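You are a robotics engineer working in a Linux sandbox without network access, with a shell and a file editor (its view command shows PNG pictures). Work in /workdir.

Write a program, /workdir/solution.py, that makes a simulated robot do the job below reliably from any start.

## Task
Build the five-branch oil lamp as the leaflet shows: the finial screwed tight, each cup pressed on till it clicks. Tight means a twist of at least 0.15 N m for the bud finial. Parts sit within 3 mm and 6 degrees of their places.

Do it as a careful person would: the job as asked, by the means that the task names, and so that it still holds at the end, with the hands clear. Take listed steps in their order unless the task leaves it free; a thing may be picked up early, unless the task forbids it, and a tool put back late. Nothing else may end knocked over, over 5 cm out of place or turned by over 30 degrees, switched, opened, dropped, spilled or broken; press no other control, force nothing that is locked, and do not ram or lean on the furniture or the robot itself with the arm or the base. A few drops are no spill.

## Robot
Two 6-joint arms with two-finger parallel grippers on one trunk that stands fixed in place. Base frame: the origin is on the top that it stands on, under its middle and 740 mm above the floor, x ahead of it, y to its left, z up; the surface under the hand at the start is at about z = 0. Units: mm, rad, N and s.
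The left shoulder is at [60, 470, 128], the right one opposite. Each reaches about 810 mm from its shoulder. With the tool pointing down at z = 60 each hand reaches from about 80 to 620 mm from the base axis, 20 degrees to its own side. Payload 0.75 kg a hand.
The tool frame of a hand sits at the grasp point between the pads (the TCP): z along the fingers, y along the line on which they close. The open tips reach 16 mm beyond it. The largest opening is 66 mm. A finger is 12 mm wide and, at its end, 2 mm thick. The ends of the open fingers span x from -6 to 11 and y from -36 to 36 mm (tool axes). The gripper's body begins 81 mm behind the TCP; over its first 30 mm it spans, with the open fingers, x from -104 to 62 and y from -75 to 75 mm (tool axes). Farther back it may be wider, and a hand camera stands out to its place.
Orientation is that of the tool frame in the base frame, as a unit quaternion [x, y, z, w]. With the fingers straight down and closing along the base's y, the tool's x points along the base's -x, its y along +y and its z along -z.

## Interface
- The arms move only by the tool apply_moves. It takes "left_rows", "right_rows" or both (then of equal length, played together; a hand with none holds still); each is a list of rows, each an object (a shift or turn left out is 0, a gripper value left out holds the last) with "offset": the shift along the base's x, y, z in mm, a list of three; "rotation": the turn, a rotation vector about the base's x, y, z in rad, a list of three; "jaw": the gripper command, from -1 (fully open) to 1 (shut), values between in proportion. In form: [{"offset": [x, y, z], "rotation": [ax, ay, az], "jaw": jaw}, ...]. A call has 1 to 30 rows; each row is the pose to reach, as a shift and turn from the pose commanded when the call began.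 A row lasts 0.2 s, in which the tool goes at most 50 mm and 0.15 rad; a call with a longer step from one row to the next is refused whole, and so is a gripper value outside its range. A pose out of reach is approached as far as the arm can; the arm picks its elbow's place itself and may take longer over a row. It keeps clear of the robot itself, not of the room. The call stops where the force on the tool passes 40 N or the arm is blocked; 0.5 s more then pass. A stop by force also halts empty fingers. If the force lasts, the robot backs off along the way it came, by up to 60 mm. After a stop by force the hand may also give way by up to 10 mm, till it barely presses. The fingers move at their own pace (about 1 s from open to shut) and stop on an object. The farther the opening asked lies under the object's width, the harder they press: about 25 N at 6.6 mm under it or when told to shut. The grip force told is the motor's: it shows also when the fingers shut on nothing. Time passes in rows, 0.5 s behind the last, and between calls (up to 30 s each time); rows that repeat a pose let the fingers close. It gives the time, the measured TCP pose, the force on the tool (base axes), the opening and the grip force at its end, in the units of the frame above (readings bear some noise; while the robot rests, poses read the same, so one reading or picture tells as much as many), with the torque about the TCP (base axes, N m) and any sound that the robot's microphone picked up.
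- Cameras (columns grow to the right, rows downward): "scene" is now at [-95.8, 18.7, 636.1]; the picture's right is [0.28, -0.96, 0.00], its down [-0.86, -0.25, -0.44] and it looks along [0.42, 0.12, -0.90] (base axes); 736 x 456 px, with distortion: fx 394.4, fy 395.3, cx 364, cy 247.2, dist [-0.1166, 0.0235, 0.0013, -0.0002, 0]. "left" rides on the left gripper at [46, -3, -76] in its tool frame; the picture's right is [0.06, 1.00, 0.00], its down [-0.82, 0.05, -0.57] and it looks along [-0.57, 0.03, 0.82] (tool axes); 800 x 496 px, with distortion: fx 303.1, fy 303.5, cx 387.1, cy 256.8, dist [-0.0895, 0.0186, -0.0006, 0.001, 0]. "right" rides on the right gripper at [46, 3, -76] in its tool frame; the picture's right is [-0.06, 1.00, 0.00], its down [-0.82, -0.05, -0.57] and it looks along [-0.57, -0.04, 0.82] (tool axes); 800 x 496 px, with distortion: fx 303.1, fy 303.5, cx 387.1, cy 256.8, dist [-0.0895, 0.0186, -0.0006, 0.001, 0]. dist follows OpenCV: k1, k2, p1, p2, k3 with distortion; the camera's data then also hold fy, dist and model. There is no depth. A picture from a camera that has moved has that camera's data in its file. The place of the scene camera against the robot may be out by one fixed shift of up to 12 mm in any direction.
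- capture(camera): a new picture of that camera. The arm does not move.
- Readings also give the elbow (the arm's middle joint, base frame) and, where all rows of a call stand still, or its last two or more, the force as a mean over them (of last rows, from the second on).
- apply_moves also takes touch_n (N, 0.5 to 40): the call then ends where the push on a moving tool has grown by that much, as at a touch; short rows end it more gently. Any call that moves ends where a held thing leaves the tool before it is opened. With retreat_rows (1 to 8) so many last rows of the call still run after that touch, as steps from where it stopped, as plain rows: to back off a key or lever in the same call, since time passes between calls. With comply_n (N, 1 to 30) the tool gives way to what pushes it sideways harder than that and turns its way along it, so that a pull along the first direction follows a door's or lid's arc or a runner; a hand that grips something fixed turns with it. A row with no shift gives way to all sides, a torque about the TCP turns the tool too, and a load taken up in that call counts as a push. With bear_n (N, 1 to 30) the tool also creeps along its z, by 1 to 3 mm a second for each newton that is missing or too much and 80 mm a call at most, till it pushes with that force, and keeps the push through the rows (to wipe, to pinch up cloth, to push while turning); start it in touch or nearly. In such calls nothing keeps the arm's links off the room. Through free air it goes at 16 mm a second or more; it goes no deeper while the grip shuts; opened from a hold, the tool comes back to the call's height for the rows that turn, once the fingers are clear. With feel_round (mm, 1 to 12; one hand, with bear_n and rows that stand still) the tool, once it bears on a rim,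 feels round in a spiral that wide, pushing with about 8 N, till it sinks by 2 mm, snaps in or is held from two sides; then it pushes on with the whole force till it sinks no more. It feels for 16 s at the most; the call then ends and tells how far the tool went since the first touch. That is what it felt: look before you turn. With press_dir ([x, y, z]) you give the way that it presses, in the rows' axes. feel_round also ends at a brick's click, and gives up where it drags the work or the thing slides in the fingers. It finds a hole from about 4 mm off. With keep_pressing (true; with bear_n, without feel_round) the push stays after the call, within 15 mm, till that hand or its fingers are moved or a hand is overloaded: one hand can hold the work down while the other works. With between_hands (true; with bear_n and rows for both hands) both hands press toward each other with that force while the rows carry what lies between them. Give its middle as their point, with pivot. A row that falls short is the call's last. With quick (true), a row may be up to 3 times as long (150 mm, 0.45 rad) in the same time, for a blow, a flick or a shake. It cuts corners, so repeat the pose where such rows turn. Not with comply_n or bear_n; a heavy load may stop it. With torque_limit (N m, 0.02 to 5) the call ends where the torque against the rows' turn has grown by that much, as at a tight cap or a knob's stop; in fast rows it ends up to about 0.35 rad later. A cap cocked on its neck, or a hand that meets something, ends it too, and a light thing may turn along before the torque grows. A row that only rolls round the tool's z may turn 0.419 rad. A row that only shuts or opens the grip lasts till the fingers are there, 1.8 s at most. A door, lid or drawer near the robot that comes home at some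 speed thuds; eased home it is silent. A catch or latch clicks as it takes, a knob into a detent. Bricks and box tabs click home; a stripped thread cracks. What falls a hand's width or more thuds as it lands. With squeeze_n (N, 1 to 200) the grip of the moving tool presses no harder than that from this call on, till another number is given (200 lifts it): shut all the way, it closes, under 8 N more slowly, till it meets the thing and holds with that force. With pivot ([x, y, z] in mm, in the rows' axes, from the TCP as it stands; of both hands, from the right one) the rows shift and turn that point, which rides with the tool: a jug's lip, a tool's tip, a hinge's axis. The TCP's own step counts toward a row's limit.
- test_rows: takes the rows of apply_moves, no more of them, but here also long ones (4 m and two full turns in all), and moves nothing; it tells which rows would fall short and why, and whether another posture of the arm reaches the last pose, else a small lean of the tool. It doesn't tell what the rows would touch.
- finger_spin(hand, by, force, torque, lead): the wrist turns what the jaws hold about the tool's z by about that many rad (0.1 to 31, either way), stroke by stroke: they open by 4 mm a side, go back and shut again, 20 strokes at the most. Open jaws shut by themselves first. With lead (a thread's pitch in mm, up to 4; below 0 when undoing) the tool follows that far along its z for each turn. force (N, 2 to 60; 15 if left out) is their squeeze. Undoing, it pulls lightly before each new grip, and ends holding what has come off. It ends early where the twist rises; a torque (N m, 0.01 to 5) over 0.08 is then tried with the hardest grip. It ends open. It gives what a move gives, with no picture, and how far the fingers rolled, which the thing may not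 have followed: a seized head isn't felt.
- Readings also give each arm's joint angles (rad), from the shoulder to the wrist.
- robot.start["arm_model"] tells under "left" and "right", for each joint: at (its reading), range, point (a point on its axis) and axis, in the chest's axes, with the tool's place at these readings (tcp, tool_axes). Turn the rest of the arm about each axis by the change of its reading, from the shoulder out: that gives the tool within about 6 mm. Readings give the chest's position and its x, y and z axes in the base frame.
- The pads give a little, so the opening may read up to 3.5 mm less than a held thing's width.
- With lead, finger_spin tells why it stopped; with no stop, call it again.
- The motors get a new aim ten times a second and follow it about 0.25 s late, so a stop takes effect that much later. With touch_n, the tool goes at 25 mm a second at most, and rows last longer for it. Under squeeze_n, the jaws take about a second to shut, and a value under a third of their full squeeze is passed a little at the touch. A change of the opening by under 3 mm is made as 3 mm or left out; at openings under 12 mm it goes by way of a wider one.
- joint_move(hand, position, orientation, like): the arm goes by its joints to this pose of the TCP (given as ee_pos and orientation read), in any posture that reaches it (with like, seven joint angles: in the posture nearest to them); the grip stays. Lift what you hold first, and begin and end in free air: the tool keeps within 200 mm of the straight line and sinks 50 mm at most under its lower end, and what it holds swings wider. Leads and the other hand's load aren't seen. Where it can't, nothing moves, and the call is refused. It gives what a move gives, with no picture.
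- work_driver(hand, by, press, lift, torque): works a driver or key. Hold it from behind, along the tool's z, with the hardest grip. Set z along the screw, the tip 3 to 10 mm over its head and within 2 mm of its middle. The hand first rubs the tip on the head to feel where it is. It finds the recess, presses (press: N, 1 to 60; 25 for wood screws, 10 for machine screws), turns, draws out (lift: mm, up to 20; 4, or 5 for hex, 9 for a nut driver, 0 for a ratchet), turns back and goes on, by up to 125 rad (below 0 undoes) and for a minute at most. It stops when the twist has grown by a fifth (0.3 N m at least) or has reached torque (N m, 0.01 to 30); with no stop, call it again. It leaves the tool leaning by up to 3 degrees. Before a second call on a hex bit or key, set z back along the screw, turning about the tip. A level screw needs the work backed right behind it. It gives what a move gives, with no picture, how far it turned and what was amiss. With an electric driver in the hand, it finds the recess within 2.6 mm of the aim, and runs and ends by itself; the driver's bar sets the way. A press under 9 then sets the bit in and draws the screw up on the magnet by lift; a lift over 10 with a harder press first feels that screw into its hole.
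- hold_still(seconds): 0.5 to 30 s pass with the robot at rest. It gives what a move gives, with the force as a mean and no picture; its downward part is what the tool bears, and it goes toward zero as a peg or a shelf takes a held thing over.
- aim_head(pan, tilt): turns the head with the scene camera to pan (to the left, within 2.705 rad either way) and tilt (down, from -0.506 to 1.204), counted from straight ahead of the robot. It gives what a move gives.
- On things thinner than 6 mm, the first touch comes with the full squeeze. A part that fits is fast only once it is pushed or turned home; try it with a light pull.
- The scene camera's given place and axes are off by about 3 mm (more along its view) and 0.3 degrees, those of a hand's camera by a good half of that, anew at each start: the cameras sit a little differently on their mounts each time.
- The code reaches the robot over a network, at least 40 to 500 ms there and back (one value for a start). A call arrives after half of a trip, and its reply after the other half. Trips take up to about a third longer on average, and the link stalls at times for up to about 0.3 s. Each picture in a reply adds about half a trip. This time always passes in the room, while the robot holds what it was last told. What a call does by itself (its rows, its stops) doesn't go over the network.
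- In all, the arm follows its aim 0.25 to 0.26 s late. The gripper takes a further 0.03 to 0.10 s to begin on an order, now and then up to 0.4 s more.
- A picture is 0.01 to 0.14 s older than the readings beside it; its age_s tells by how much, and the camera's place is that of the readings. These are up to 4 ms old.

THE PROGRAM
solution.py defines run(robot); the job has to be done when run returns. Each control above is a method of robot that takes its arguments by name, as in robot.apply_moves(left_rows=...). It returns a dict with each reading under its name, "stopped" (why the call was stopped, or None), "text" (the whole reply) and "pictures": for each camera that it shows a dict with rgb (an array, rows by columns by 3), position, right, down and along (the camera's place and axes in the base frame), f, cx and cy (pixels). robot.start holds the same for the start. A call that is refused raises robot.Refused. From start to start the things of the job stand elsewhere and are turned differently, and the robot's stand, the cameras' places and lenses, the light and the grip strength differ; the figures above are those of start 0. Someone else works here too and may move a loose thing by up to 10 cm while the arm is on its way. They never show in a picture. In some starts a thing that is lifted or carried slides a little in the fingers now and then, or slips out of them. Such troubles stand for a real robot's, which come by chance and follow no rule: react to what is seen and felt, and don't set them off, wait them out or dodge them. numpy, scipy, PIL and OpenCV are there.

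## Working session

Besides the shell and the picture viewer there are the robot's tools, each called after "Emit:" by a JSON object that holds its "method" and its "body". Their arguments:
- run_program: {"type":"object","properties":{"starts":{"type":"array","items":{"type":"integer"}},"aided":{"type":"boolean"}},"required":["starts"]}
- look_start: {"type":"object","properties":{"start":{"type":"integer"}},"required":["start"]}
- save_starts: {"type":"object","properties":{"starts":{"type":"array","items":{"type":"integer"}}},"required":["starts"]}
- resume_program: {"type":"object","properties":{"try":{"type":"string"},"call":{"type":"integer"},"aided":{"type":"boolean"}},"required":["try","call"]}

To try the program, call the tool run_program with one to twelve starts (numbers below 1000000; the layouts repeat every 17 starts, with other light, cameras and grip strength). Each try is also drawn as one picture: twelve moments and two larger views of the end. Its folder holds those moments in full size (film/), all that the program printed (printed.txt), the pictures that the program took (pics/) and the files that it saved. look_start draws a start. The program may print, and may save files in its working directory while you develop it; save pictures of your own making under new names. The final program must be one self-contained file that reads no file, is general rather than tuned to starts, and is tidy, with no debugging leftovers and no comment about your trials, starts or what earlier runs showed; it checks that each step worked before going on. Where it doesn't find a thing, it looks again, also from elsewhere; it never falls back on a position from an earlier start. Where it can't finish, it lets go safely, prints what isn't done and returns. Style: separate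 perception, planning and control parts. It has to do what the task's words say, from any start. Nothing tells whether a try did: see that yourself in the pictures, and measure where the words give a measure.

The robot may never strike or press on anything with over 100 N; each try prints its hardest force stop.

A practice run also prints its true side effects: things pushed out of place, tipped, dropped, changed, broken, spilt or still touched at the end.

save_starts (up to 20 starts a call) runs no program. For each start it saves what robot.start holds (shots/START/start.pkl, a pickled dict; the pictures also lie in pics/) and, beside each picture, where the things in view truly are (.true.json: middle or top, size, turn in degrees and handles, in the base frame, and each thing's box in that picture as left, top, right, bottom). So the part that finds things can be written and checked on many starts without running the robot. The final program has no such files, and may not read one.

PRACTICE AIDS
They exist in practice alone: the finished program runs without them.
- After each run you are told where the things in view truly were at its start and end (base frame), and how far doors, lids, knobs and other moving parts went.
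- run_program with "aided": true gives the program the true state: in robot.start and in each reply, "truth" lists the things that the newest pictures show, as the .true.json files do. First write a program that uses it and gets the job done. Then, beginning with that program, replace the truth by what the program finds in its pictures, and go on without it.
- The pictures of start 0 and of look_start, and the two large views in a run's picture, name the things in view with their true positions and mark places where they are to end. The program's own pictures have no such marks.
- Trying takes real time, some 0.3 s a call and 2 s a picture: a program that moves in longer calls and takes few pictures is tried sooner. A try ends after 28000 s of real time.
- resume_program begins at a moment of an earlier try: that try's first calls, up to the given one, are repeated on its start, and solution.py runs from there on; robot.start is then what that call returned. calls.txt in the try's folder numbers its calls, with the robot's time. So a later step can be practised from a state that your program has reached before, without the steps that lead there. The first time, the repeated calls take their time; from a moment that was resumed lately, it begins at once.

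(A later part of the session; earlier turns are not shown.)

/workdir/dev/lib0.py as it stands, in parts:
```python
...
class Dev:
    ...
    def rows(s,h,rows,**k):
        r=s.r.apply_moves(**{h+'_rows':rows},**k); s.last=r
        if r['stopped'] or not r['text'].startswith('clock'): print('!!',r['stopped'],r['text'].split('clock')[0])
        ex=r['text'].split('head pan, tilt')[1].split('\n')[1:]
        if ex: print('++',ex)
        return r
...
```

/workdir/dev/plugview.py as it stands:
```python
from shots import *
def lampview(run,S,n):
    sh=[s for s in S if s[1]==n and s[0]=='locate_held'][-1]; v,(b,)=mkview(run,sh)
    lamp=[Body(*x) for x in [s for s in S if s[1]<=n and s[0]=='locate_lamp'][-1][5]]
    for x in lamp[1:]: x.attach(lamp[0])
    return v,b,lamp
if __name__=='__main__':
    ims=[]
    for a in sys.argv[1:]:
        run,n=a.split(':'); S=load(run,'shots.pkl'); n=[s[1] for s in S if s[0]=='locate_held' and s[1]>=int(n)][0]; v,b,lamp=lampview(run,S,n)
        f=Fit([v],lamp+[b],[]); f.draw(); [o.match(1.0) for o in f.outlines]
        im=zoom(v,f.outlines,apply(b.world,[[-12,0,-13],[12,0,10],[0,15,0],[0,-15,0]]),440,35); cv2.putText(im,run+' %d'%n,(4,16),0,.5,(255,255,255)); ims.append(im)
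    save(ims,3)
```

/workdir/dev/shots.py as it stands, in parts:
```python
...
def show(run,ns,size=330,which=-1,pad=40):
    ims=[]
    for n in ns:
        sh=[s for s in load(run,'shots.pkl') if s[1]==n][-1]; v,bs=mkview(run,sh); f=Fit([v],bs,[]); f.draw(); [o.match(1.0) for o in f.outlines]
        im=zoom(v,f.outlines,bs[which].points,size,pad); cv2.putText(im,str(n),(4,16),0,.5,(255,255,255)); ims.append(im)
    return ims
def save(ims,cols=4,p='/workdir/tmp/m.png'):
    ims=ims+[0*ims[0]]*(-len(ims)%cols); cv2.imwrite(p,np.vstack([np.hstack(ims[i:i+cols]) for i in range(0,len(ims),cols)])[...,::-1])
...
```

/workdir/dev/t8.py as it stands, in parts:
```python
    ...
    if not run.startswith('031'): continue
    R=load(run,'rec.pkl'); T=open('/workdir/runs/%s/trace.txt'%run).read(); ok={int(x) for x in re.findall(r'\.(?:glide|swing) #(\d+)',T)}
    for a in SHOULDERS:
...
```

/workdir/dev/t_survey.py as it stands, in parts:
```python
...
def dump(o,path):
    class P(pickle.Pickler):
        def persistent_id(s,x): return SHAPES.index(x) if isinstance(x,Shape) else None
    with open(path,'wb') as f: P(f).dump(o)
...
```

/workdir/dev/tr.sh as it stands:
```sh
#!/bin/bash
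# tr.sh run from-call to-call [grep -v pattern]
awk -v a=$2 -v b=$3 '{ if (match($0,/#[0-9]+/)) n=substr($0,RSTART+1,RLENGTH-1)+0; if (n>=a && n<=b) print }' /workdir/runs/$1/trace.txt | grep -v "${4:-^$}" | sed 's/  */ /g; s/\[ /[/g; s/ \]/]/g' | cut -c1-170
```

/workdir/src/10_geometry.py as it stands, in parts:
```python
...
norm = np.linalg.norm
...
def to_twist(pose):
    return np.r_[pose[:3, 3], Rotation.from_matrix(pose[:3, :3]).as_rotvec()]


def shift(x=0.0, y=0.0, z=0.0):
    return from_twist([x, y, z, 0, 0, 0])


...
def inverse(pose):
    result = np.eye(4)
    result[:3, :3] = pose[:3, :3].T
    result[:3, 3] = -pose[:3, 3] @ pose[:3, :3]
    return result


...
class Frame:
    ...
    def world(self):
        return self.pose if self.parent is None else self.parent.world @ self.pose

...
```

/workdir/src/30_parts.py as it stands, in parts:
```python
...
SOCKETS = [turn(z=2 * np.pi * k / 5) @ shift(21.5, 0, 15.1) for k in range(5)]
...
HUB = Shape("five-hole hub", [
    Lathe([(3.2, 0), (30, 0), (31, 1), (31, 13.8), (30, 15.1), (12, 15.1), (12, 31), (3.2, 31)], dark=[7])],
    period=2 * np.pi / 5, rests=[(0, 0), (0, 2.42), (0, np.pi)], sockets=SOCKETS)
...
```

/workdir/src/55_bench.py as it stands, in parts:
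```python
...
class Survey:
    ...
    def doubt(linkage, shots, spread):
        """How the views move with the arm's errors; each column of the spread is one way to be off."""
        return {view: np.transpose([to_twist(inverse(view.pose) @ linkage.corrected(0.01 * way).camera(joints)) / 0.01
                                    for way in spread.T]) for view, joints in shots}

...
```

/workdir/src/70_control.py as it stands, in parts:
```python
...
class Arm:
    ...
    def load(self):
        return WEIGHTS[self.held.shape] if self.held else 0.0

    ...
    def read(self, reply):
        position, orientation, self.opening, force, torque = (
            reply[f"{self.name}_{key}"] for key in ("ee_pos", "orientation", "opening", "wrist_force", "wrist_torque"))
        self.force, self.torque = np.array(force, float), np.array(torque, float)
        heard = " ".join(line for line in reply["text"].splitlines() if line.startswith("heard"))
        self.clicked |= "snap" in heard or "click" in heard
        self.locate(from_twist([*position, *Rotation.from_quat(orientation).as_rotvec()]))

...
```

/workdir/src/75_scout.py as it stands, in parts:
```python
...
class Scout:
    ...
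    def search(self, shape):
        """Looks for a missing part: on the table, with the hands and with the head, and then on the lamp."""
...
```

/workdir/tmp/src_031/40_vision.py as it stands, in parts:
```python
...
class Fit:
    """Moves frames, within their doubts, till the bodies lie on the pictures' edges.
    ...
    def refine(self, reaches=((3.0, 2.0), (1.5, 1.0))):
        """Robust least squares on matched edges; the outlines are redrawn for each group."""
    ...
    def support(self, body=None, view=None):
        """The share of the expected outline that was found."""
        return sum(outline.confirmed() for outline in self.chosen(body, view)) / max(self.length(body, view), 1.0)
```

View /workdir/tmp/m.png

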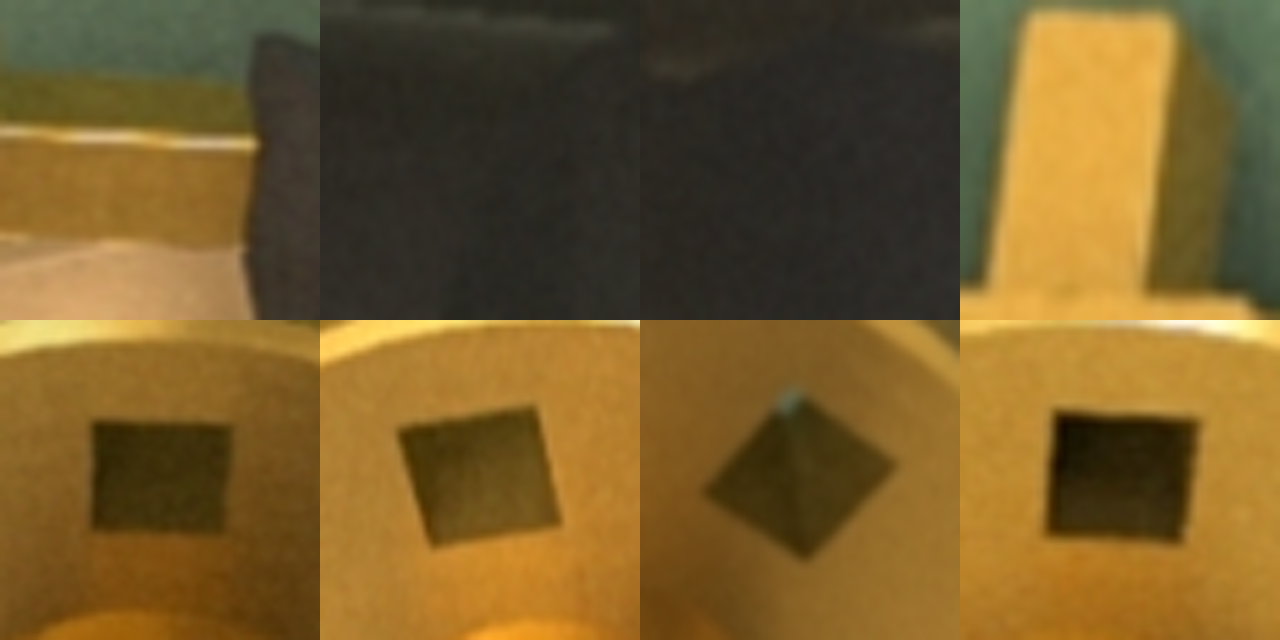

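```bash
cd /workdir/dev; cat > plugall.py <<'E'
from plugview import *
import re
K=np.array([1,1,1,57.3,57.3,57.3])
for run in sys.argv[1:]:
    S=load(run,'shots.pkl'); T=open('/workdir/runs/%s/trace.txt'%run).read(); out=[]
    for blk in T.split(' perform ')[1:]:
        if ' plug #' not in blk: continue
        p=blk[blk.index(' plug #'):].split('\nstep')[0].split('\nretreat')[0]; rows=[]
        for n in map(int,re.findall(r'locate_held v(\d+)',p)):
            v,b,lamp=lampview(run,S,n); hub=[x for x in lamp if x.shape is HUB][0]
            tip=b.world@shift(z=-13); s=min(SOCKETS,key=lambda s:norm((hub.world@s-tip)[:3,3])); seat=hub.world@s
            k=to_twist(inverse(seat)@tip)*K; v.screens+=[b]
            f=Fit([v],lamp,[lamp[0].doubt(1.5,0.002,seat)]).refine(((4,3,2),(1.5,1,1)))
            rows.append(np.r_[n,k,to_twist(inverse(hub.world@s)@tip)*K,f.support()])
        out.append((blk.split('\n')[0],np.array(rows)))
    pickle.dump(out,open('/workdir/tmp/plug_%s.pkl'%run,'wb'))
E
time (python plugall.py 036_start16 036_start0 036_start8 & python plugall.py 036_start5 036_start13 036_start6; wait)
python - <<'E'
import pickle,glob,re,numpy as np
np.set_printoptions(precision=2,suppress=True,linewidth=200)
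for f in sorted(glob.glob('/workdir/tmp/plug_036*.pkl')):
    for h,r in pickle.load(open(f,'rb')):
        d=r[r[:,9]<-2.5]
        print(f[-11:-4],int(r[0,0]),re.search(r'lean (\S+)',h)[1],'deep',len(d),*( [d[0,7:13],d[-1,7:13]] if len(d) else []),'kin-vis',abs(r[:,1:4]-r[:,7:10]).max(0))
E
```

```text
_start0 524 0.40o deep 3 [-0.54 -0.6  -2.6  -4.38  5.02  0.05] [ -0.71  -1.16 -14.09  -0.28   0.82  -0.69] kin-vis [0.18 0.34 0.23]
_start0 578 0.40i deep 3 [ 0.62 -0.56 -3.02 -3.84  4.99 -0.89] [  0.82  -0.03 -15.29   0.4   -0.21  -1.14] kin-vis [0.11 0.45 0.26]
_start0 652 0.40o deep 4 [-1.04 -0.37 -2.55 -3.95  5.08 -0.87] [ -0.     0.56 -15.22  -0.05  -0.15   0.18] kin-vis [0.39 0.52 0.16]
_start0 697 0.40o deep 2 [-0.46  0.74 -4.7  -3.86  4.52 -2.03] [  0.39   1.91 -15.67   1.46  -0.26  -0.72] kin-vis [0.34 0.19 0.34]
start13 604 0.50i deep 2 [ 0.31 -0.08 -3.59 -4.65 10.23 -3.06] [  0.68   0.16 -15.41   1.54   1.13  -1.51] kin-vis [0.22 0.19 0.39]
start13 717 0.50i deep 5 [-0.08 -0.57 -2.9  -4.65  3.14  2.03] [  0.86  -0.28 -15.99  -1.49  -0.66   1.45] kin-vis [0.3  0.28 0.21]
start13 821 0.60o deep 4 [-0.43  0.19 -2.92 -4.22  4.22 -0.91] [ -0.74   0.68 -13.57   0.74   1.2   -0.82] kin-vis [0.26 0.19 0.35]
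start13 891 0.40o deep 0 kin-vis [0.32 0.23 0.41]
start13 1048 0.40i deep 5 [ 1.26 -0.6  -2.78 -3.51  8.52 -1.48] [-0.    0.12 -3.44  0.23  1.22 -0.35] kin-vis [0.52 0.23 0.19]
start13 1122 0.40i deep 3 [-0.05 -0.12 -2.65  4.26  6.84 -0.73] [ -0.07  -0.07 -14.36   0.69   1.01  -0.89] kin-vis [0.46 0.47 0.24]
start13 1204 0.40o deep 0 kin-vis [0.36 0.24 0.4 ]
start13 1411 0.40i deep 2 [-0.31 -0.12 -4.19 -4.15  3.95  0.76] [ -0.36  -0.26 -13.35  -0.49   1.97  -0.21] kin-vis [0.33 0.39 0.27]
start16 523 0.40i deep 4 [-0.16  0.23 -2.66 -2.88  3.77 -1.92] [  0.47   0.08 -15.27   0.22  -0.21  -0.62] kin-vis [0.62 0.37 0.2 ]
start16 635 0.50i deep 8 [-0.04 -0.83 -2.74 -1.37  6.01 -1.63] [-0.39  0.95 -3.43  0.25  1.25  0.03] kin-vis [0.32 0.36 0.76]
start16 785 0.40i deep 12 [ 0.36 -0.83 -2.97 -2.64  4.84 -1.12] [  0.33   0.09 -15.26   1.48   1.45  -0.66] kin-vis [0.37 0.41 0.18]
start16 945 0.50i deep 6 [ 0.18 -0.62 -2.9  -4.26  3.26  1.48] [  0.16  -0.52 -14.91  -0.11  -0.12  -0.  ] kin-vis [0.23 0.34 0.21]
start16 1016 0.50i deep 5 [-0.31 -0.12 -2.68 -3.85  4.15 -1.79] [ 0.51  0.05 -3.68  6.28  5.18 -2.16] kin-vis [0.42 0.49 0.54]
start16 1186 0.40i deep 0 kin-vis [0.39 0.27 0.35]
start16 1339 0.50i deep 8 [-0.23  0.04 -2.68  6.36  4.99 -1.63] [ 0.59  0.34 -2.62 -3.86  5.88 -2.34] kin-vis [0.4  0.35 0.45]
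start16 1525 0.40i deep 5 [-0.73  0.43 -2.65 -3.92  7.05 -1.25] [-0.51  0.83 -2.68 -0.07  0.55 -0.36] kin-vis [0.29 0.46 0.44]
start16 1714 0.50i deep 7 [-0.78  0.46 -2.51 -3.29  5.5  -1.48] [  0.41   2.42 -15.37   1.14   1.55  -0.64] kin-vis [0.37 0.37 0.21]
start16 1796 0.50i deep 4 [-0.49 -0.15 -3.53 -3.15  4.92 -2.05] [-0.16  0.47 -2.69 -4.11  7.19 -1.87] kin-vis [0.44 0.45 0.52]
start16 1982 0.40i deep 3 [-0.1  -0.27 -3.06 -4.6   5.21 -1.61] [ 0.89 -0.46 -2.56  4.38  4.93 -1.18] kin-vis [0.27 0.29 0.62]
start16 2159 0.50i deep 5 [-0.17  0.2  -2.78  5.19  4.66 -1.24] [ 0.8  -0.09 -2.88  5.1   5.19 -1.6 ] kin-vis [0.32 0.31 0.66]
start16 2340 0.40i deep 3 [-0.65 -0.01 -2.74 -3.75  5.11 -1.11] [ -0.77   0.48 -13.52   0.67   1.11   0.34] kin-vis [0.25 0.36 0.24]
start16 2396 0.40i deep 3 [-0.58 -0.14 -2.94  3.63  7.83  1.67] [-0.2  -0.3  -5.41  0.23  0.73  0.28] kin-vis [0.21 0.61 0.25]
start16 2573 0.40i deep 4 [-0.4  -0.45 -2.63 -4.01  6.41  1.16] [ -0.47  -0.51 -13.16  -0.77   2.07   0.09] kin-vis [0.22 0.53 0.18]
_start5 528 0.40i deep 2 [-0.03 -0.53 -3.49 -4.83  5.35  1.28] [  0.33  -0.5  -15.28  -0.83  -0.29  -0.37] kin-vis [0.29 0.38 0.57]
_start5 576 0.50o deep 2 [-0.47  0.09 -4.05 -3.21  6.67 -0.9 ] [ -0.96   0.33 -13.82   0.51   0.49  -0.4 ] kin-vis [1.22 0.71 0.33]
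_start5 657 0.40o deep 2 [-0.56  0.13 -4.45 -3.63  4.79 -0.94] [ -0.66   1.09 -14.69   0.15   0.9   -0.12] kin-vis [0.31 0.22 0.27]
_start5 705 0.60o deep 0 kin-vis [0.26 0.53 0.19]
_start5 892 0.70o deep 2 [-0.09 -0.21 -2.53 -3.26  3.51  2.05] [-0.07 -0.24 -2.51 -3.26  3.5   2.1 ] kin-vis [0.47 0.53 0.47]
_start5 1080 0.70o deep 3 [-0.55 -0.13 -2.6  -4.69  5.26  2.54] [-0.66 -0.36 -3.69  0.96  0.17 -0.75] kin-vis [0.43 0.32 0.27]
_start5 1269 0.60o deep 0 kin-vis [0.29 0.47 0.49]
_start6 455 0.40o deep 0 kin-vis [0.21 0.28 0.38]
_start6 526 0.50i deep 2 [-0.39 -0.03 -3.42 -2.92  4.21 -3.09] [ -0.45   0.29 -13.49   1.65   0.53  -1.7 ] kin-vis [0.15 0.27 0.33]
_start6 606 0.50i deep 2 [-0.47 -0.13 -3.37  4.61  5.51  1.66] [ -0.41  -0.45 -13.36  -0.88   0.6    0.92] kin-vis [0.25 0.42 0.42]
_start6 710 0.50o deep 4 [-0.47 -0.19 -2.62 -3.46  5.56 -0.46] [ -1.     0.25 -13.64   0.1    1.7    0.01] kin-vis [0.37 0.24 0.17]
_start6 763 0.40o deep 12 [-0.26  0.12 -2.56 -4.46  3.99 -1.45] [ -0.49   0.19 -13.81   0.15   0.01  -0.51] kin-vis [0.3  0.51 0.44]
_start6 901 0.40o deep 2 [-0.39 -0.23 -3.14 -3.73  5.46 -0.04] [ -0.78   0.19 -13.92  -0.08   1.25  -0.03] kin-vis [0.32 0.44 0.27]
_start8 465 0.40o deep 3 [-0.42 -0.1  -2.89 -4.16  4.17  1.33] [  1.04  -0.44 -16.61  -1.4   -1.1    0.24] kin-vis [0.22 0.53 0.22]
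_start8 522 0.40i deep 0 kin-vis [0.95 0.48 0.61]
real	1m15.095s
user	2m17.233s
sys	0m2.653s
```

```bash
cd /workdir/dev; cat > plugplot.py <<'E'
import pickle,glob,re,sys,numpy as np,cv2
def panel(r,title,S=330,k=33):
    im=np.full((S,S,3),255,np.uint8); P=lambda p:(int(S/2+k*p[0]),int(S/2-k*p[1]))
    for g in range(-5,6): cv2.line(im,P((g,-5)),P((g,5)),(225,)*3 if g else (120,)*3); cv2.line(im,P((-5,g)),P((5,g)),(225,)*3 if g else (120,)*3)
    last=None
    for p in r:
        if p[2]>4: last=None; continue
        c=tuple(map(int,cv2.applyColorMap(np.uint8([[np.clip((p[2]+2.5)/4*255,0,255)]]),cv2.COLORMAP_JET)[0,0]))
        if last is not None: cv2.line(im,P(last),P(p),(150,150,150))
        cv2.circle(im,P(p),4,c,-1); last=p
    cv2.putText(im,title,(4,16),0,.5,(0,0,0)); cv2.rectangle(im,(0,0),(S-1,S-1),(0,0,0)); return im
if __name__=='__main__':
    ims=[]
    for f in sorted(glob.glob('/workdir/tmp/plug_036*.pkl')):
        for h,r in pickle.load(open(f,'rb')):
            if len(r)>26 or (r[:,9]>-2.5).all(): ims.append(panel(r[:,7:10],f[-11:-4]+' %d'%r[0,0]))
    ims=ims[:20]; ims+=[0*ims[0]]*(-len(ims)%5); cv2.imwrite('/workdir/tmp/m.png',np.vstack([np.hstack(ims[i:i+5]) for i in range(0,len(ims),5)]))
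E
python plugplot.py
```

```text
(no output)
```

View /workdir/tmp/m.png

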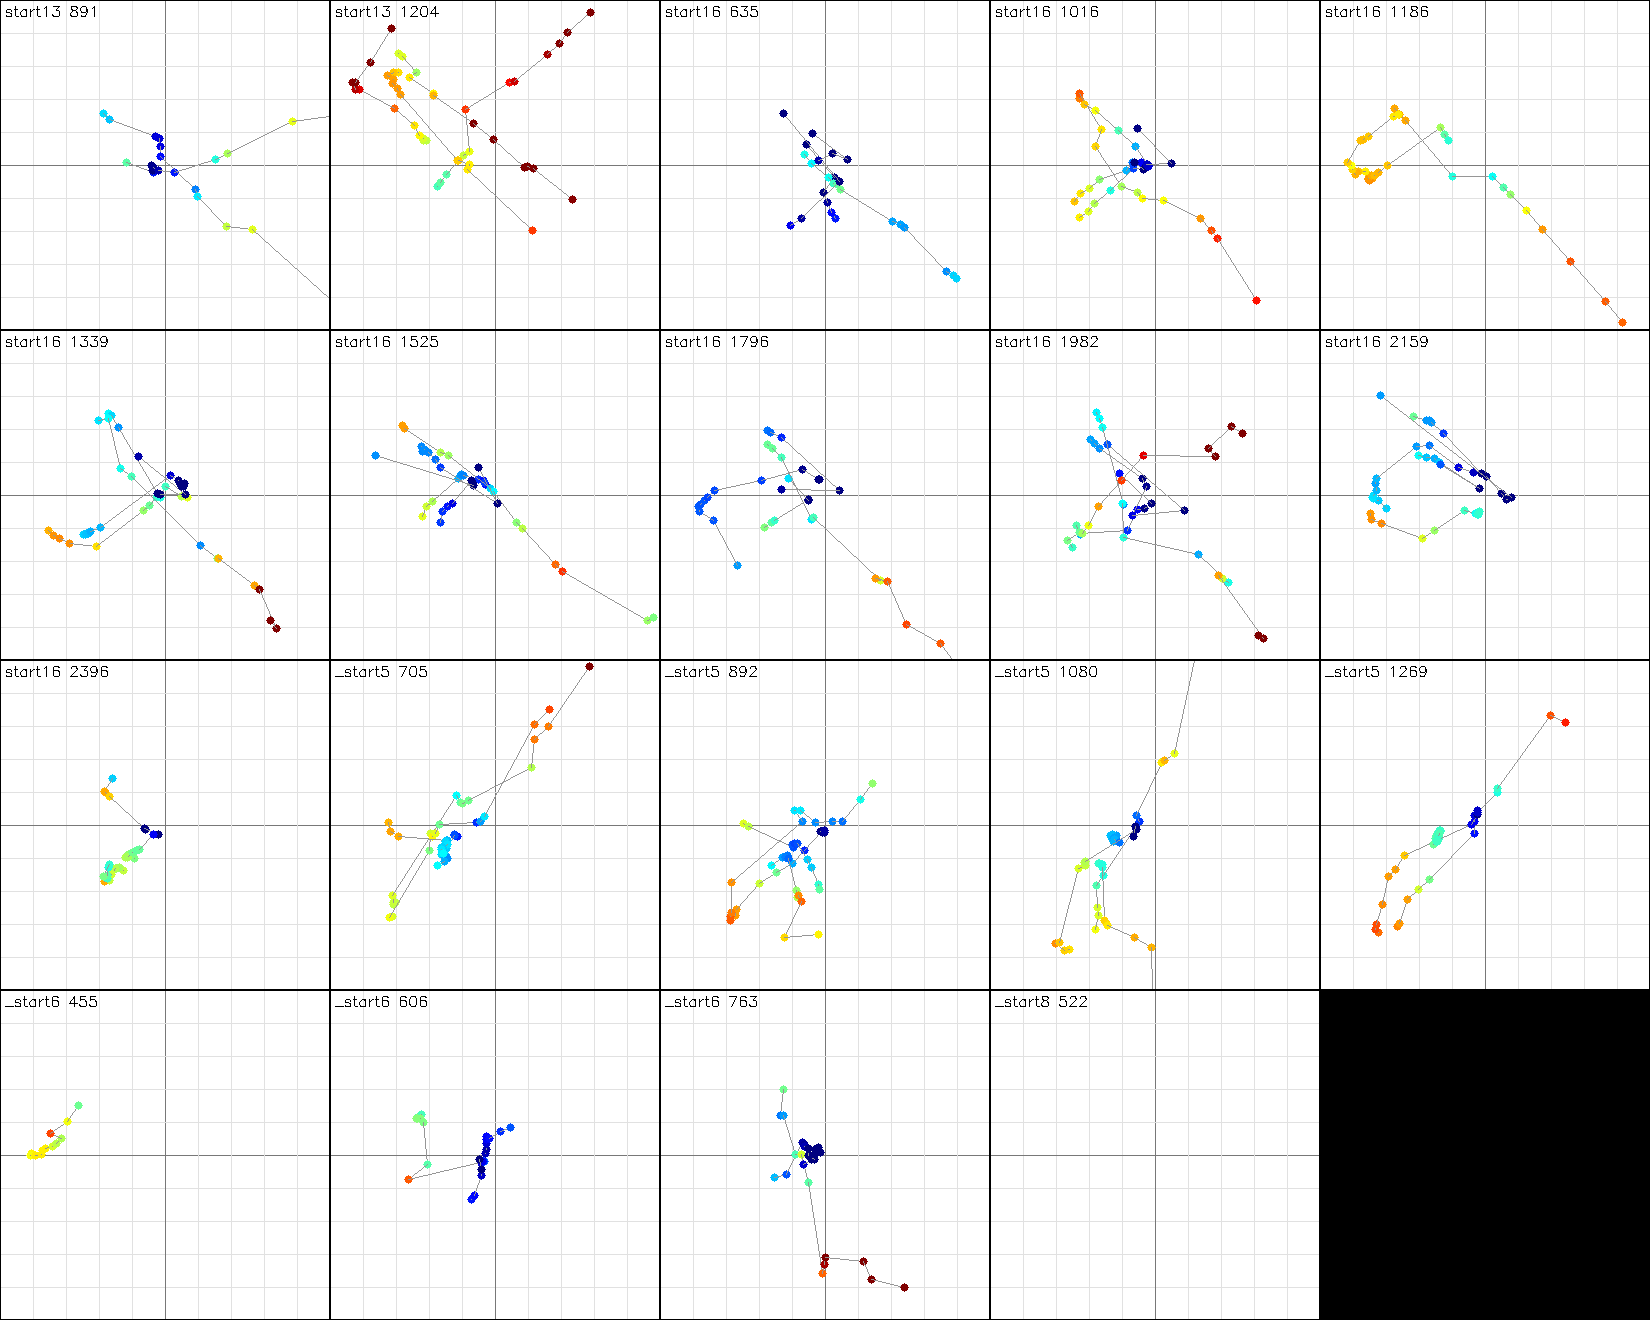

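```bash
cd /workdir; python - <<'E'
import pickle,re,numpy as np
np.set_printoptions(precision=1,suppress=True,linewidth=220)
for run in('036_start16','036_start6'):
    R={x['n']:x for x in pickle.load(open('runs/%s/rec.pkl'%run,'rb'))}
    T=open('runs/%s/trace.txt'%run).read()
    for blk in T.split(' fasten ')[2:6]:
        ns=[int(n) for n in re.findall(r'\.push #(\d+)',blk.split('\nstep')[0])]
        if not ns: continue
        z=[float(x.split()[2]) for x in re.findall(r'\.push #\d+ \[[^\]]*\] at \[([^\]]*)\]',blk)][:len(ns)]
        print(run,ns[0],R[ns[0]]['q'][1:3]); print('  z ',np.array(z)-z[0]); print('  Fz',np.array([R[n]['F'][2] for n in ns]))
        for j in(1,2,4): print('  q%d'%j,1e3*np.array([R[n]['q'][j]-R[ns[0]]['q'][j] for n in ns]),'lag',(1e3*np.array([R[n]['aim'][j]-R[n]['q'][j] for n in ns])).round().astype(int))
E
dev/tr.sh 036_start8 463 540 | cut -c1-200
```

```text
036_start16 2687 [0.4 1.3]
  z  [ 0.  -2.1 -3.3 -3.8 -5.4 -6.3 -6.8 -6.9 -6.9 -7.1 -8.4]
  Fz [ 4.   6.6  8.9  9.5 13.1 15.1 16.2 16.8 17.7 19.1 20.5]
  q1 [ 0.   0.9 -0.4  0.1  0.6 -0.9 -4.1 -4.8 -5.3 -7.6 -9.9] lag [-13 -13 -11 -11 -10  -8  -3  -2   0   3   7]
  q2 [ 0.   5.6 12.  13.1 17.4 23.  30.  31.6 32.6 37.6 45.9] lag [ 8  8  7 11 12 12 10 13 17 17 14]
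  q4 [  0.   -6.5 -14.9 -18.2 -20.3 -26.1 -33.8 -35.2 -38.6 -45.7 -54.4] lag [-17 -17 -15 -18 -22 -22 -21 -25 -28 -27 -24]
036_start16 2737 [0.4 1.2]
  z  [ 0.  -0.9 -2.8 -3.4 -3.8 -3.9 -4.  -5.4]
  Fz [ 5.9  8.7 11.7 13.6 14.8 16.4 15.8 17.6]
  q1 [ 0.  -0.4 -0.7 -1.5 -3.7 -4.9 -6.5 -7.4] lag [-10  -9  -8  -6  -3  -1   1   3]
  q2 [ 0.   3.7 10.6 14.3 19.7 22.3 25.8 32. ] lag [ 4  5  4  6  6  9 10 10]
  q4 [  0.   -4.7 -12.3 -16.3 -23.9 -28.1 -34.1 -40.6] lag [-6 -8 -6 -9 -7 -9 -9 -9]
036_start16 2787 [0.6 1. ]
  z  [ 0.  -0.4 -1.2 -2.9 -3.2 -4.  -4.3 -4.5 -4.5 -4.6 -5.  -5.8]
  Fz [ 6.8  7.2  8.3 10.7 12.6 13.5 14.6 15.  15.  15.9 17.1 17.4]
  q1 [  0.    0.   -0.4  -0.5  -1.3  -2.6  -5.9  -7.7  -7.1  -8.7 -10.  -11.4] lag [-10 -10  -9  -8  -7  -5  -1   1   1   4   6   8]
  q2 [ 0.   1.6  6.3 12.4 15.9 21.2 29.4 34.  33.3 38.  42.4 48.3] lag [-1  4  5  5  7  8  5  6 13 13 14 14]
  q4 [  0.   -3.7 -12.3 -20.  -26.3 -32.6 -42.2 -48.9 -50.6 -58.3 -63.7 -71. ] lag [-3 -6 -4 -2 -2 -2  1  2 -3 -1 -2 -1]
036_start16 2844 [0.7 0.8]
  z  [ 0.  -2.5 -4.3 -4.9 -5.3 -5.2 -5.5 -5.9 -6.  -6.3 -6.6 -6.9 -7.4]
  Fz [ 4.8  9.  12.2 13.  14.5 13.9 15.4 15.5 17.5 16.9 16.9 18.2 18.9]
  q1 [  0.    2.6   2.6  -2.   -4.5  -5.2  -5.3 -11.3 -13.6 -15.3 -18.9 -20.5 -27.2] lag [-14 -17 -18 -14 -12 -12 -12  -6  -4  -3   1   2   9]
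  q2 [ 0.   4.4 11.2 22.7 29.2 30.9 32.3 45.9 51.4 55.7 64.  68.7 84.4] lag [ 9 13 14 11 12 18 24 17 19 21 20 22 13]
  q4 [  0.   -9.8 -19.2 -30.2 -37.3 -40.7 -43.2 -56.3 -62.  -66.2 -74.  -79.6 -95.3] lag [-13 -11  -8  -4  -4  -8 -12  -5  -6  -9  -7  -8   1]
036_start6 962 [0.1 1.7]
  z  [ 0.  -1.3 -3.1 -4.3 -6.  -6.5]
  Fz [ 4.3  4.8  9.4 12.  14.4 17.6]
  q1 [ 0.   0.4  0.2  0.7  1.  -2. ] lag [-10  -9  -7  -6  -5   0]
  q2 [ 0.   4.1 10.5 13.9 19.3 25. ] lag [ 9  9  8 10  9  8]
  q4 [  0.   -7.2 -13.5 -14.5 -20.3 -25.8] lag [-12 -11 -12 -17 -18 -19]
036_start6 1006 [0.3 1.4]
  z  [ 0.  -1.9 -3.  -4.3 -5.5 -5.8 -7.5 -8.5]
  Fz [ 4.4  4.9  6.4  9.2 11.2 11.1 15.7 16.8]
  q1 [ 0.  -0.1  0.6  1.2  1.4  1.4  1.9  0.4] lag [-9 -8 -7 -7 -6 -5 -5 -2]
  q2 [ 0.   6.5  9.2 12.7 16.8 17.8 22.7 28.2] lag [ 8  6  9 11 12 16 17 16]
  q4 [  0.   -6.4 -11.3 -17.9 -25.6 -28.3 -35.4 -42.9] lag [-15 -15 -16 -16 -14 -18 -17 -15]
036_start6 1056 [0.3 1.3]
  z  [ 0.  -2.9 -3.8 -6.7 -7.1 -7.1 -8.2 -9.1 -9.8]
  Fz [ 4.5  4.2  6.  11.6  8.4  8.5 14.2 16.6 17.4]
  q1 [ 0.  -0.7  0.   0.4  1.1  0.   0.8  0.5  0.8] lag [-8 -7 -7 -6 -6 -4 -4 -2 -2]
  q2 [ 0.  10.8 12.8 22.  22.2 23.9 26.5 30.  31.9] lag [ 7  2  5  1  7 10 13 14 18]
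  q4 [  0.  -10.1 -14.1 -23.6 -24.6 -26.8 -33.  -39.1 -41.3] lag [ -7  -4  -6  -3  -8 -12 -12 -12 -16]
036_start6 1116 [0.5 1.1]
  z  [ 0.  -1.  -1.5 -3.7 -4.1 -5.  -4.8 -5.6 -5.8 -5.9 -6.1 -6.1 -6.5]
  Fz [ 6.8  7.   8.6 12.6 13.1 13.5 13.7 14.7 16.  14.8 18.5 18.3 18.9]
  q1 [  0.    0.6  -0.2  -3.1  -5.1  -8.3  -7.1  -9.1 -10.1  -9.6 -12.9 -15.8 -16.5] lag [-16 -16 -15 -12  -9  -6  -6  -4  -2  -2   2   6   7]
  q2 [ 0.   2.3  5.8 19.9 24.9 33.3 31.  37.8 40.8 40.2 47.3 52.9 56. ] lag [12 16 18 10 11  9 17 16 18 25 23 23 25]
  q4 [  0.   -2.9  -8.3 -30.1 -34.  -42.  -42.7 -52.  -56.2 -56.2 -64.3 -71.4 -76.8] lag [-10 -13 -14   1  -1   0  -5  -2  -4 -10  -9  -8  -8]
 plug #463 t1128
 .glide #464 miss [4.67 0.33 -2.79 0.08 -0.06 0.26] F [-7.7 6.1 -2.4] p-3.5 ex [4.4 0.5 -2.7]
 locate_held v465 True [0.87] 0.87 [-0.26 0.04 0.01 0.08 -0.44 -0.19]
 sink #465 t1134
 .nudge #466 [2.48 0.21 -3.] at [-0.87 -1.75 13.8] F [-0.4 1.7 1.6] p0.5 ex [3.6 0.3 -3.1]
 .nudge #467 [0.61 1.23 -3.] at [-0.19 -1.77 11.48] F [0.9 -0.8 3.5] p1.9 ex [3.8 1.2 -3.4]
 .nudge #468 [0.14 1.24 -3.] at [-0.07 -0.73 9.16] F [0.2 -0.1 3.4] p-0.1 ex [4.2 0.9 -3.1]
 .nudge #469 [0.05 0.51 -3.] at [0.6 0.2 5.23] F [1.8 -1.7 3.3] p-0.2 ex [3.1 1.2 -3.2]
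 .nudge #470 [-0.42 -0.14 -2.61] at [1.21 0.6 2.63] F [0.3 2. 3.3] p-0.2 ex [2.6 0.1 -2.2]
 .nudge #471 [-0.85 -0.42 -1.31] at [0.61 0.16 1.02] F [2. -1. 2.6] p-0.9 ex [2.4 0.1 -1.9]
 .nudge #472 [-0.43 -0.11 -1.2] at [0.58 0.39 -0.12] F [1.6 0.3 3.9] p0.4 ex [2.1 -0.2 -2.]
 .nudge #473 [-0.4 -0.27 -1.2] at [-0.66 0.32 -1.18] F [0.7 0.8 5.7] p2.2 ex [2.6 -0.4 -2.]
 -> True
 rub #473 t1149
 locate_held v474 True [0.8] 0.80 [0.04 -0.03 0.04 0.2 0.11 -0.04]
 .nudge #475 [-0.07 0.7 -0.32] at [-1.1 0.49 -1.85] F [0.7 0.1 7.4] p3.9 ex [3. 0.3 -1.8]
 locate_held v476 True [0.81] 0.81 [0.02 -0.04 -0.01 0.07 0.01 0.04]
 .nudge #477 [-0.07 0.7 0.36] at [-1.08 0.58 -1.92] F [2. -1.5 5.9] p2.4 ex [2.9 0.9 -1.4]
 locate_held v478 True [0.79] 0.79 [-0. -0.02 -0. 0.1 -0.07 0.05]
 .nudge #479 [-0.07 0.7 -0.24] at [-1.08 0.93 -2.26] F [-0.1 0.9 4.8] p1.3 ex [2.6 1.4 -1.6]
 locate_held v480 True [0.81] 0.81 [0.02 -0.03 0.04 0.09 -0.07 0.11]
 .nudge #481 [-0.07 0.7 -0.68] at [-0.96 1.44 -2.63] F [0.8 -1.4 3.2] p-0.3 ex [2.6 1.4 -1.6]
 locate_held v482 True [0.8] 0.80 [-0. 0.04 0.01 -0.03 -0. -0.03]
 -> True
 .glide #483 miss [1.71 0.12 -1.77 0.44 0.18 -0.34] F [-4.9 7. -2.8] p-6.3 ex [1.1 -0.2 -1.7]
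 sink #483 t1177
 .nudge #484 [0. 0. -1.68] at [-1.45 -0.63 -3.36] F [0.7 1.4 2.5] p-1.0 ex [1. -0.1 -3.4]
 .nudge #485 [0. 0. -1.68] at [-1.48 -0.81 -4.36] F [-0.6 3. 2.1] p-1.4 ex [1.6 -0.6 -2.5]
 .nudge #486 [0. 0. -2.18] at [-1.17 -0.9 -5.39] F [0.6 1.7 4.7] p1.2 ex [1.8 -0.7 -3.2]
 .nudge #487 [0. 0. -2.69] at [-0.99 -0.76 -7.87] F [1.2 -0.4 3.4] p-0.1 ex [2.1 -1.3 -2.6]
 .nudge #488 [0. 0. -3.] at [-1.12 -0.77 -10.62] F [0.9 2.8 5.] p1.5 ex [2.2 -1.1 -2.8]
 .nudge #489 [0. 0. -3.] at [-1.1 -0.75 -14.15] F [0. 1.7 7.3] p3.8 ex [2.1 -1. -2.3]
 .nudge #490 [0. 0. -3.] at [-0.31 -1.25 -14.83] F [4.7 1. 14.1] p10.6 ex [1.8 -0.8 -4.1]
 -> True
 locate_held v491 True [0.73] 0.73 [1. 0.22 0.5 0.58 0.85 0.52]
 .grip #492 27.60 F [-0.9 0.4 1.3] p-3.1 ex [1.8 -1.1 -3.3]
 .glide #493 miss [4.47 0.85 1.54 -0.11 -0.09 0.22] F [0.6 -2.1 -5.9] p-10.3 ex [4.3 1.1 3.3]
 inspect #493 t1209
 locate_lamp v494 True [0.65] 0.20 [-0.12 0.06 0.05 0. 0. 0.] [-0.34 0.14 0.1 -1.73 1.43 2.61]
 confirm scroll branch v494 False 211.79 0.23 [-0.17 -0.39 0.21] 1.53
 !! SETBACK the scroll branch does not sit in its place #494
retreat #494 t1211
 .glide #495 miss [2.86 0.33 1.14 -0.14 -0.33 0.16] F [0. -2.1 -4.3] p-8.7 ex [2.6 0.6 1.9]
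step #495 t1214
 take_stock #495 t1214
 .swing #496 miss [2.58 1.49 -0.08] F [8.3 0.1 2.7] p-1.7 ex [0. 0. 0.]
 review v498 gone [] new ['scroll branch [327. 136. 14.] lean 0.26'] missing [] 
 perform #498 t1224 left scroll branch at [327. 136. 14.] grip [22. 0. 14.] lean 0.50o -> seat [214. 86. 99.] q [-1.26 -0.11 2.14 0.19 0.64 -0.41]
 close_in #498 t1224
 .swing #499 miss [-0.27 -1.93 0.16] F [-7.4 4.6 1.2] p-3.2 ex [0. 0. 0.]
 locate v500 False [0.08] 0.08 [0. 0. 0. 0. 0. 0.]
 !! SETBACK the scroll branch is not where it was #500
retreat #500 t1235
 .glide #501 miss [-0.73 2.32 -0.06 0.68 0.19 0.13] F [-0.2 -0.3 -6.1] p-10.5 ex [-0.2 2.1 0.5]
step #501 t1238
 take_stock #501 t1238
 .swing #502 miss [0.24 3.11 1.49] F [7.7 -1.1 4.1] p-0.3 ex [0. 0. 0.]
 review v504 gone [] new ['scroll branch [527. 716. 7.] lean 1.48'] missing [] 
 perform #504 t1247 left scroll branch at [272. 274. 16.] grip [28. 0. 16.] lean 0.40i -> seat [239. 85. 99.] q [-0.86 0.16 1.78 -0.47 1.16 -1.58]
 close_in #504 t1247
 .swing #505 miss [0.43 -0.65 -0.29] F [-6.2 4.9 1.] p-3.4 ex [0. 0. 0.]
 locate v506 True [0.96] 0.96 [0.06 0.06 1.15 0.03 0.26 -0.15]
 .glide #507 miss [-1.09 -0.69 -0.66 0.17 0.28 -0.03] F [2.3 0.5 3.9] p-0.5 ex [-1. -0.7 -0.9]
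 locate v508 True [0.98 0.95] 0.96 [-0.3 0.31 -0.4 0.08 0.05 -0.]
 .glide #509 miss [-1.46 1.8 -0.53 0.24 0.32 -0.16] F [1.9 -0.6 4.8] p0.4 ex [-1.5 1.2 -0.7]
 .nudge #510 [-1.17 1.44 -1.23] at [272.89 273.69 30.44] F [1.1 -0.1 3.6] p-0.8 ex [-2.2 1.8 -1.3]
 .trim #510 miss [-0.15 0.78 0.36 0. -0.14 -0.09] F [1.1 -0.1 3.6] p-0.8 ex [-2.2 1.8 -1.3]
 .grip #511 9.60 F [2.1 -1.5 5.8] p1.4 ex [-0.9 1.2 -0.5]
 .glide #512 miss [-0.44 0.84 0.99 0.14 0.06 -0.16] F [1.1 -0.8 -7.6] p-11.1 ex [-0.3 0.8 1.]
 locate_held v513 True [0.81] 0.81 [0.13 0.45 0.76 0.04 -0.47 0.54]
 carry #513 t1267
 .swing #514 miss [-1.73 -0.18 1.17] F [2.9 -2.2 -4.3] p-5.4 ex [0. 0. 0.]
 gauge #514 t1272
 .glide #515 miss [-1.27 0.75 0.39 0.06 -0. 0.22] F [7.5 -7. 0.9] p-0.2 ex [-1.4 0.6 0.4]
 .glide #517 miss [1.6 3.31 -2.59 -0.09 0.09 0.34] F [-8.2 7.8 -4.2] p-5.3 ex [3.2 1.8 -1.2]
 .glide #519 miss [-0.38 1.86 -1.02 -0.22 -0.01 0.09] F [9.7 -7.7 0.4] p-0.7 ex [-0.9 1.5 -1.1]
 locate_held v520 True [0.77] 0.77 [-0.7 0.06 0.48 -0.41 -0.01 0.09]
 locate_lamp v520 True [0.7 0.69 0.71] 0.73 [-0.27 -0.17 0.12 0. 0. 0.] [-0.33 0.29 0.06 0. 0. -1.65]
 plug #520 t1285
 .glide #521 miss [0.24 0.73 -1.98 0.12 0.04 -0.26] F [7. -7.5 0.5] p-0.6 ex [-0.4 0.4 -0.7]
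 locate_held v522 True [0.81] 0.81 [0.4 0.01 -0.35 -0.26 0.29 -0.26]
 sink #522 t1290
 .nudge #523 [-0.18 1.19 -3.] at [-2.25 -0.99 11.91] F [8.1 -8.2 0.8] p-0.3 ex [1.1 1.2 -0.5]
 .nudge #524 [1.57 0.69 -3.] at [-1.51 -1.59 11.11] F [6.2 -7.5 2.7] p1.6 ex [1.6 2.6 -1.7]
 .nudge #525 [1.06 1.11 -3.] at [-1.14 -1.78 10.84] F [4.8 -7. 5.4] p2.7 ex [2.1 3.9 -4.3]
 .nudge #526 [0.8 1.25 -3.] at [-0.79 -1.95 10.74] F [4.2 -7.7 6.] p0.6 ex [2.8 4.9 -3.4]
 .nudge #527 [0.55 1.36 -3.] at [-1.03 -1.71 10.51] F [5.8 -10.4 8.6] p2.6 ex [3.8 5.7 -3.6]
 .nudge #528 [0.72 1.2 -3.] at [-1.12 -1.54 10.51] F [2.6 -9.6 10.3] p1.7 ex [4.6 6.6 -3.7]
 .nudge #529 [0.78 1.08 -3.] at [-0.85 -1.32 10.38] F [3.9 -9.4 11.2] p2.1 ex [4.7 7.6 -6.4]
 .nudge #530 [0.6 0.92 -3.] at [-0.8 -1.52 10.3] F [2.2 -7.9 15.3] p6.2 ex [5.2 8.5 -9.]
 -> False
 rub #530 t1312
 locate_held v531 True [0.83] 0.83 [0.1 -0.03 -0.08 0.11 -0.26 -0.22]
 .nudge #532 [-0.06 0.7 1.] at [-0.63 -1.59 10.22] F [2.3 -9.3 13.8] p4.7 ex [5.6 8.9 -7.9]
 locate_held v533 True [0.83] 0.83 [0.01 -0.01 0.01 0.02 -0.04 -0.02]
 .nudge #534 [-0.06 0.7 0.68] at [-0.66 -1.53 10.2] F [0.1 -8.8 12.3] p3.2 ex [5.7 9.4 -7.3]
 locate_held v535 True [0.85] 0.85 [0. -0.02 -0. 0.01 0.02 -0.]
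 .nudge #536 [-0.06 0.7 0.4] at [-1.41 -0.07 10.55] F [-5.9 -4.9 7.5] p-0.8 ex [6.2 8.8 -7.1]
 locate_held v537 True [0.83] 0.83 [-0.01 -0.07 -0.01 0.34 0.18 0.05]
 .nudge #538 [-0.06 0.7 -1.] at [-1.4 0.07 10.67] F [-3.1 -6.4 10.3] p2.0 ex [6.2 9.1 -8.1]
 locate_held v539 True [0.82] 0.82 [0.02 -0.03 -0.01 0.17 0. 0.07]
 .nudge #540 [-0.06 0.7 -0.4] at [-1.34 0.16 10.66] F [-4.4 -6.8 10.] p1.7 ex [6.1 9.7 -8.5]
 locate_held v541 True [0.8] 0.80 [0.03 -0.01 -0.02 0.04 -0.04 0.03]
```

```bash
cd /workdir/dev; python - <<'E'
from shots import *
ims=show('036_start8',[482,491,494],size=520)+show('036_start16',[1714],size=520); save(ims,2)
E
./tr.sh 036_start16 1740 1760 | cut -c1-170 | tail -22
```

```text
 locate_held v1744 True [0.84] 0.84 [0.02 0.02 -0.02 0.01 0.08 -0.14]
 .nudge #1745 [0.56 -0.42 0.48] at [1.59 -1.76 -4.] F [1.9 4.3 6.2] p2.5 ex [2. -2.1 -2.9]
 locate_held v1746 True [0.82] 0.82 [0.03 0.01 -0.05 -0.07 0.76 0.02]
 -> True
 .glide #1747 miss [-1.63 -0.59 -3.31 -1.13 0.2 0.68] F [-5.4 -10.9 -3.3] p-7.0 ex [-1.6 -0.6 -3.2]
 sink #1747 t4357
 .nudge #1748 [-1.57 -0.97 -0.3] at [-0.02 0.8 -1.93] F [-5.6 -10.4 -3.5] p-7.2 ex [-1.1 -1.3 -3.1]
 .nudge #1749 [0. -0. -1.2] at [0.04 0.9 -1.82] F [-3.9 -7.6 -0.7] p-4.4 ex [-0.8 -0.5 -2.9]
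 .nudge #1750 [-0. -0. -1.2] at [0.91 2.27 -1.29] F [1.7 1. 3.8] p0.1 ex [-1. -1.1 -3.6]
 .nudge #1751 [-0.64 -1.59 -0.3] at [0.74 2.13 -1.75] F [-0.5 1.6 3.6] p-0.1 ex [-2.1 -2.3 -3.6]
 .nudge #1752 [-0. -0. -1.2] at [0.62 2.18 -1.77] F [1.6 2.5 4.8] p1.1 ex [-1.1 -1.9 -3.5]
 .nudge #1753 [-0. -0. -1.2] at [0.72 2.18 -1.75] F [1.7 2.9 7.4] p3.7 ex [-1.2 -1.6 -4.3]
 .nudge #1754 [-0. -0. -1.2] at [1.11 1.92 -3.19] F [3.2 4.4 6.9] p3.2 ex [-1.6 -1.4 -3.9]
 .nudge #1755 [-0. -0. -1.6] at [1.25 2.35 -3.86] F [3.9 2.7 8.1] p4.4 ex [-1.7 -1.8 -4.9]
 .nudge #1756 [-0. -0. -1.93] at [1.37 2.05 -5.78] F [2.7 2.9 7.7] p4.0 ex [-1.8 -1.6 -4.9]
 .nudge #1757 [-0. -0. -2.89] at [2.09 2.05 -7.73] F [2.6 1.4 8.4] p4.7 ex [-2.5 -1.6 -5.7]
 .nudge #1758 [-0. -0. -3.] at [2.52 0.39 -12.17] F [3.5 1.3 7.4] p3.7 ex [-3.1 -0.2 -4.4]
 .nudge #1759 [-0. -0. -3.] at [2.91 -0.27 -16.31] F [3. -1.3 7.5] p3.8 ex [-3.5 0.3 -3.5]
 -> True
 locate_held v1760 False [0.41] 0.41 [-0.4 -0.1 -0.46 0.17 0.38 -0.82]
 !! SETBACK the scroll branch does not show in the hand as it should #1760
retreat #1760 t4397
```

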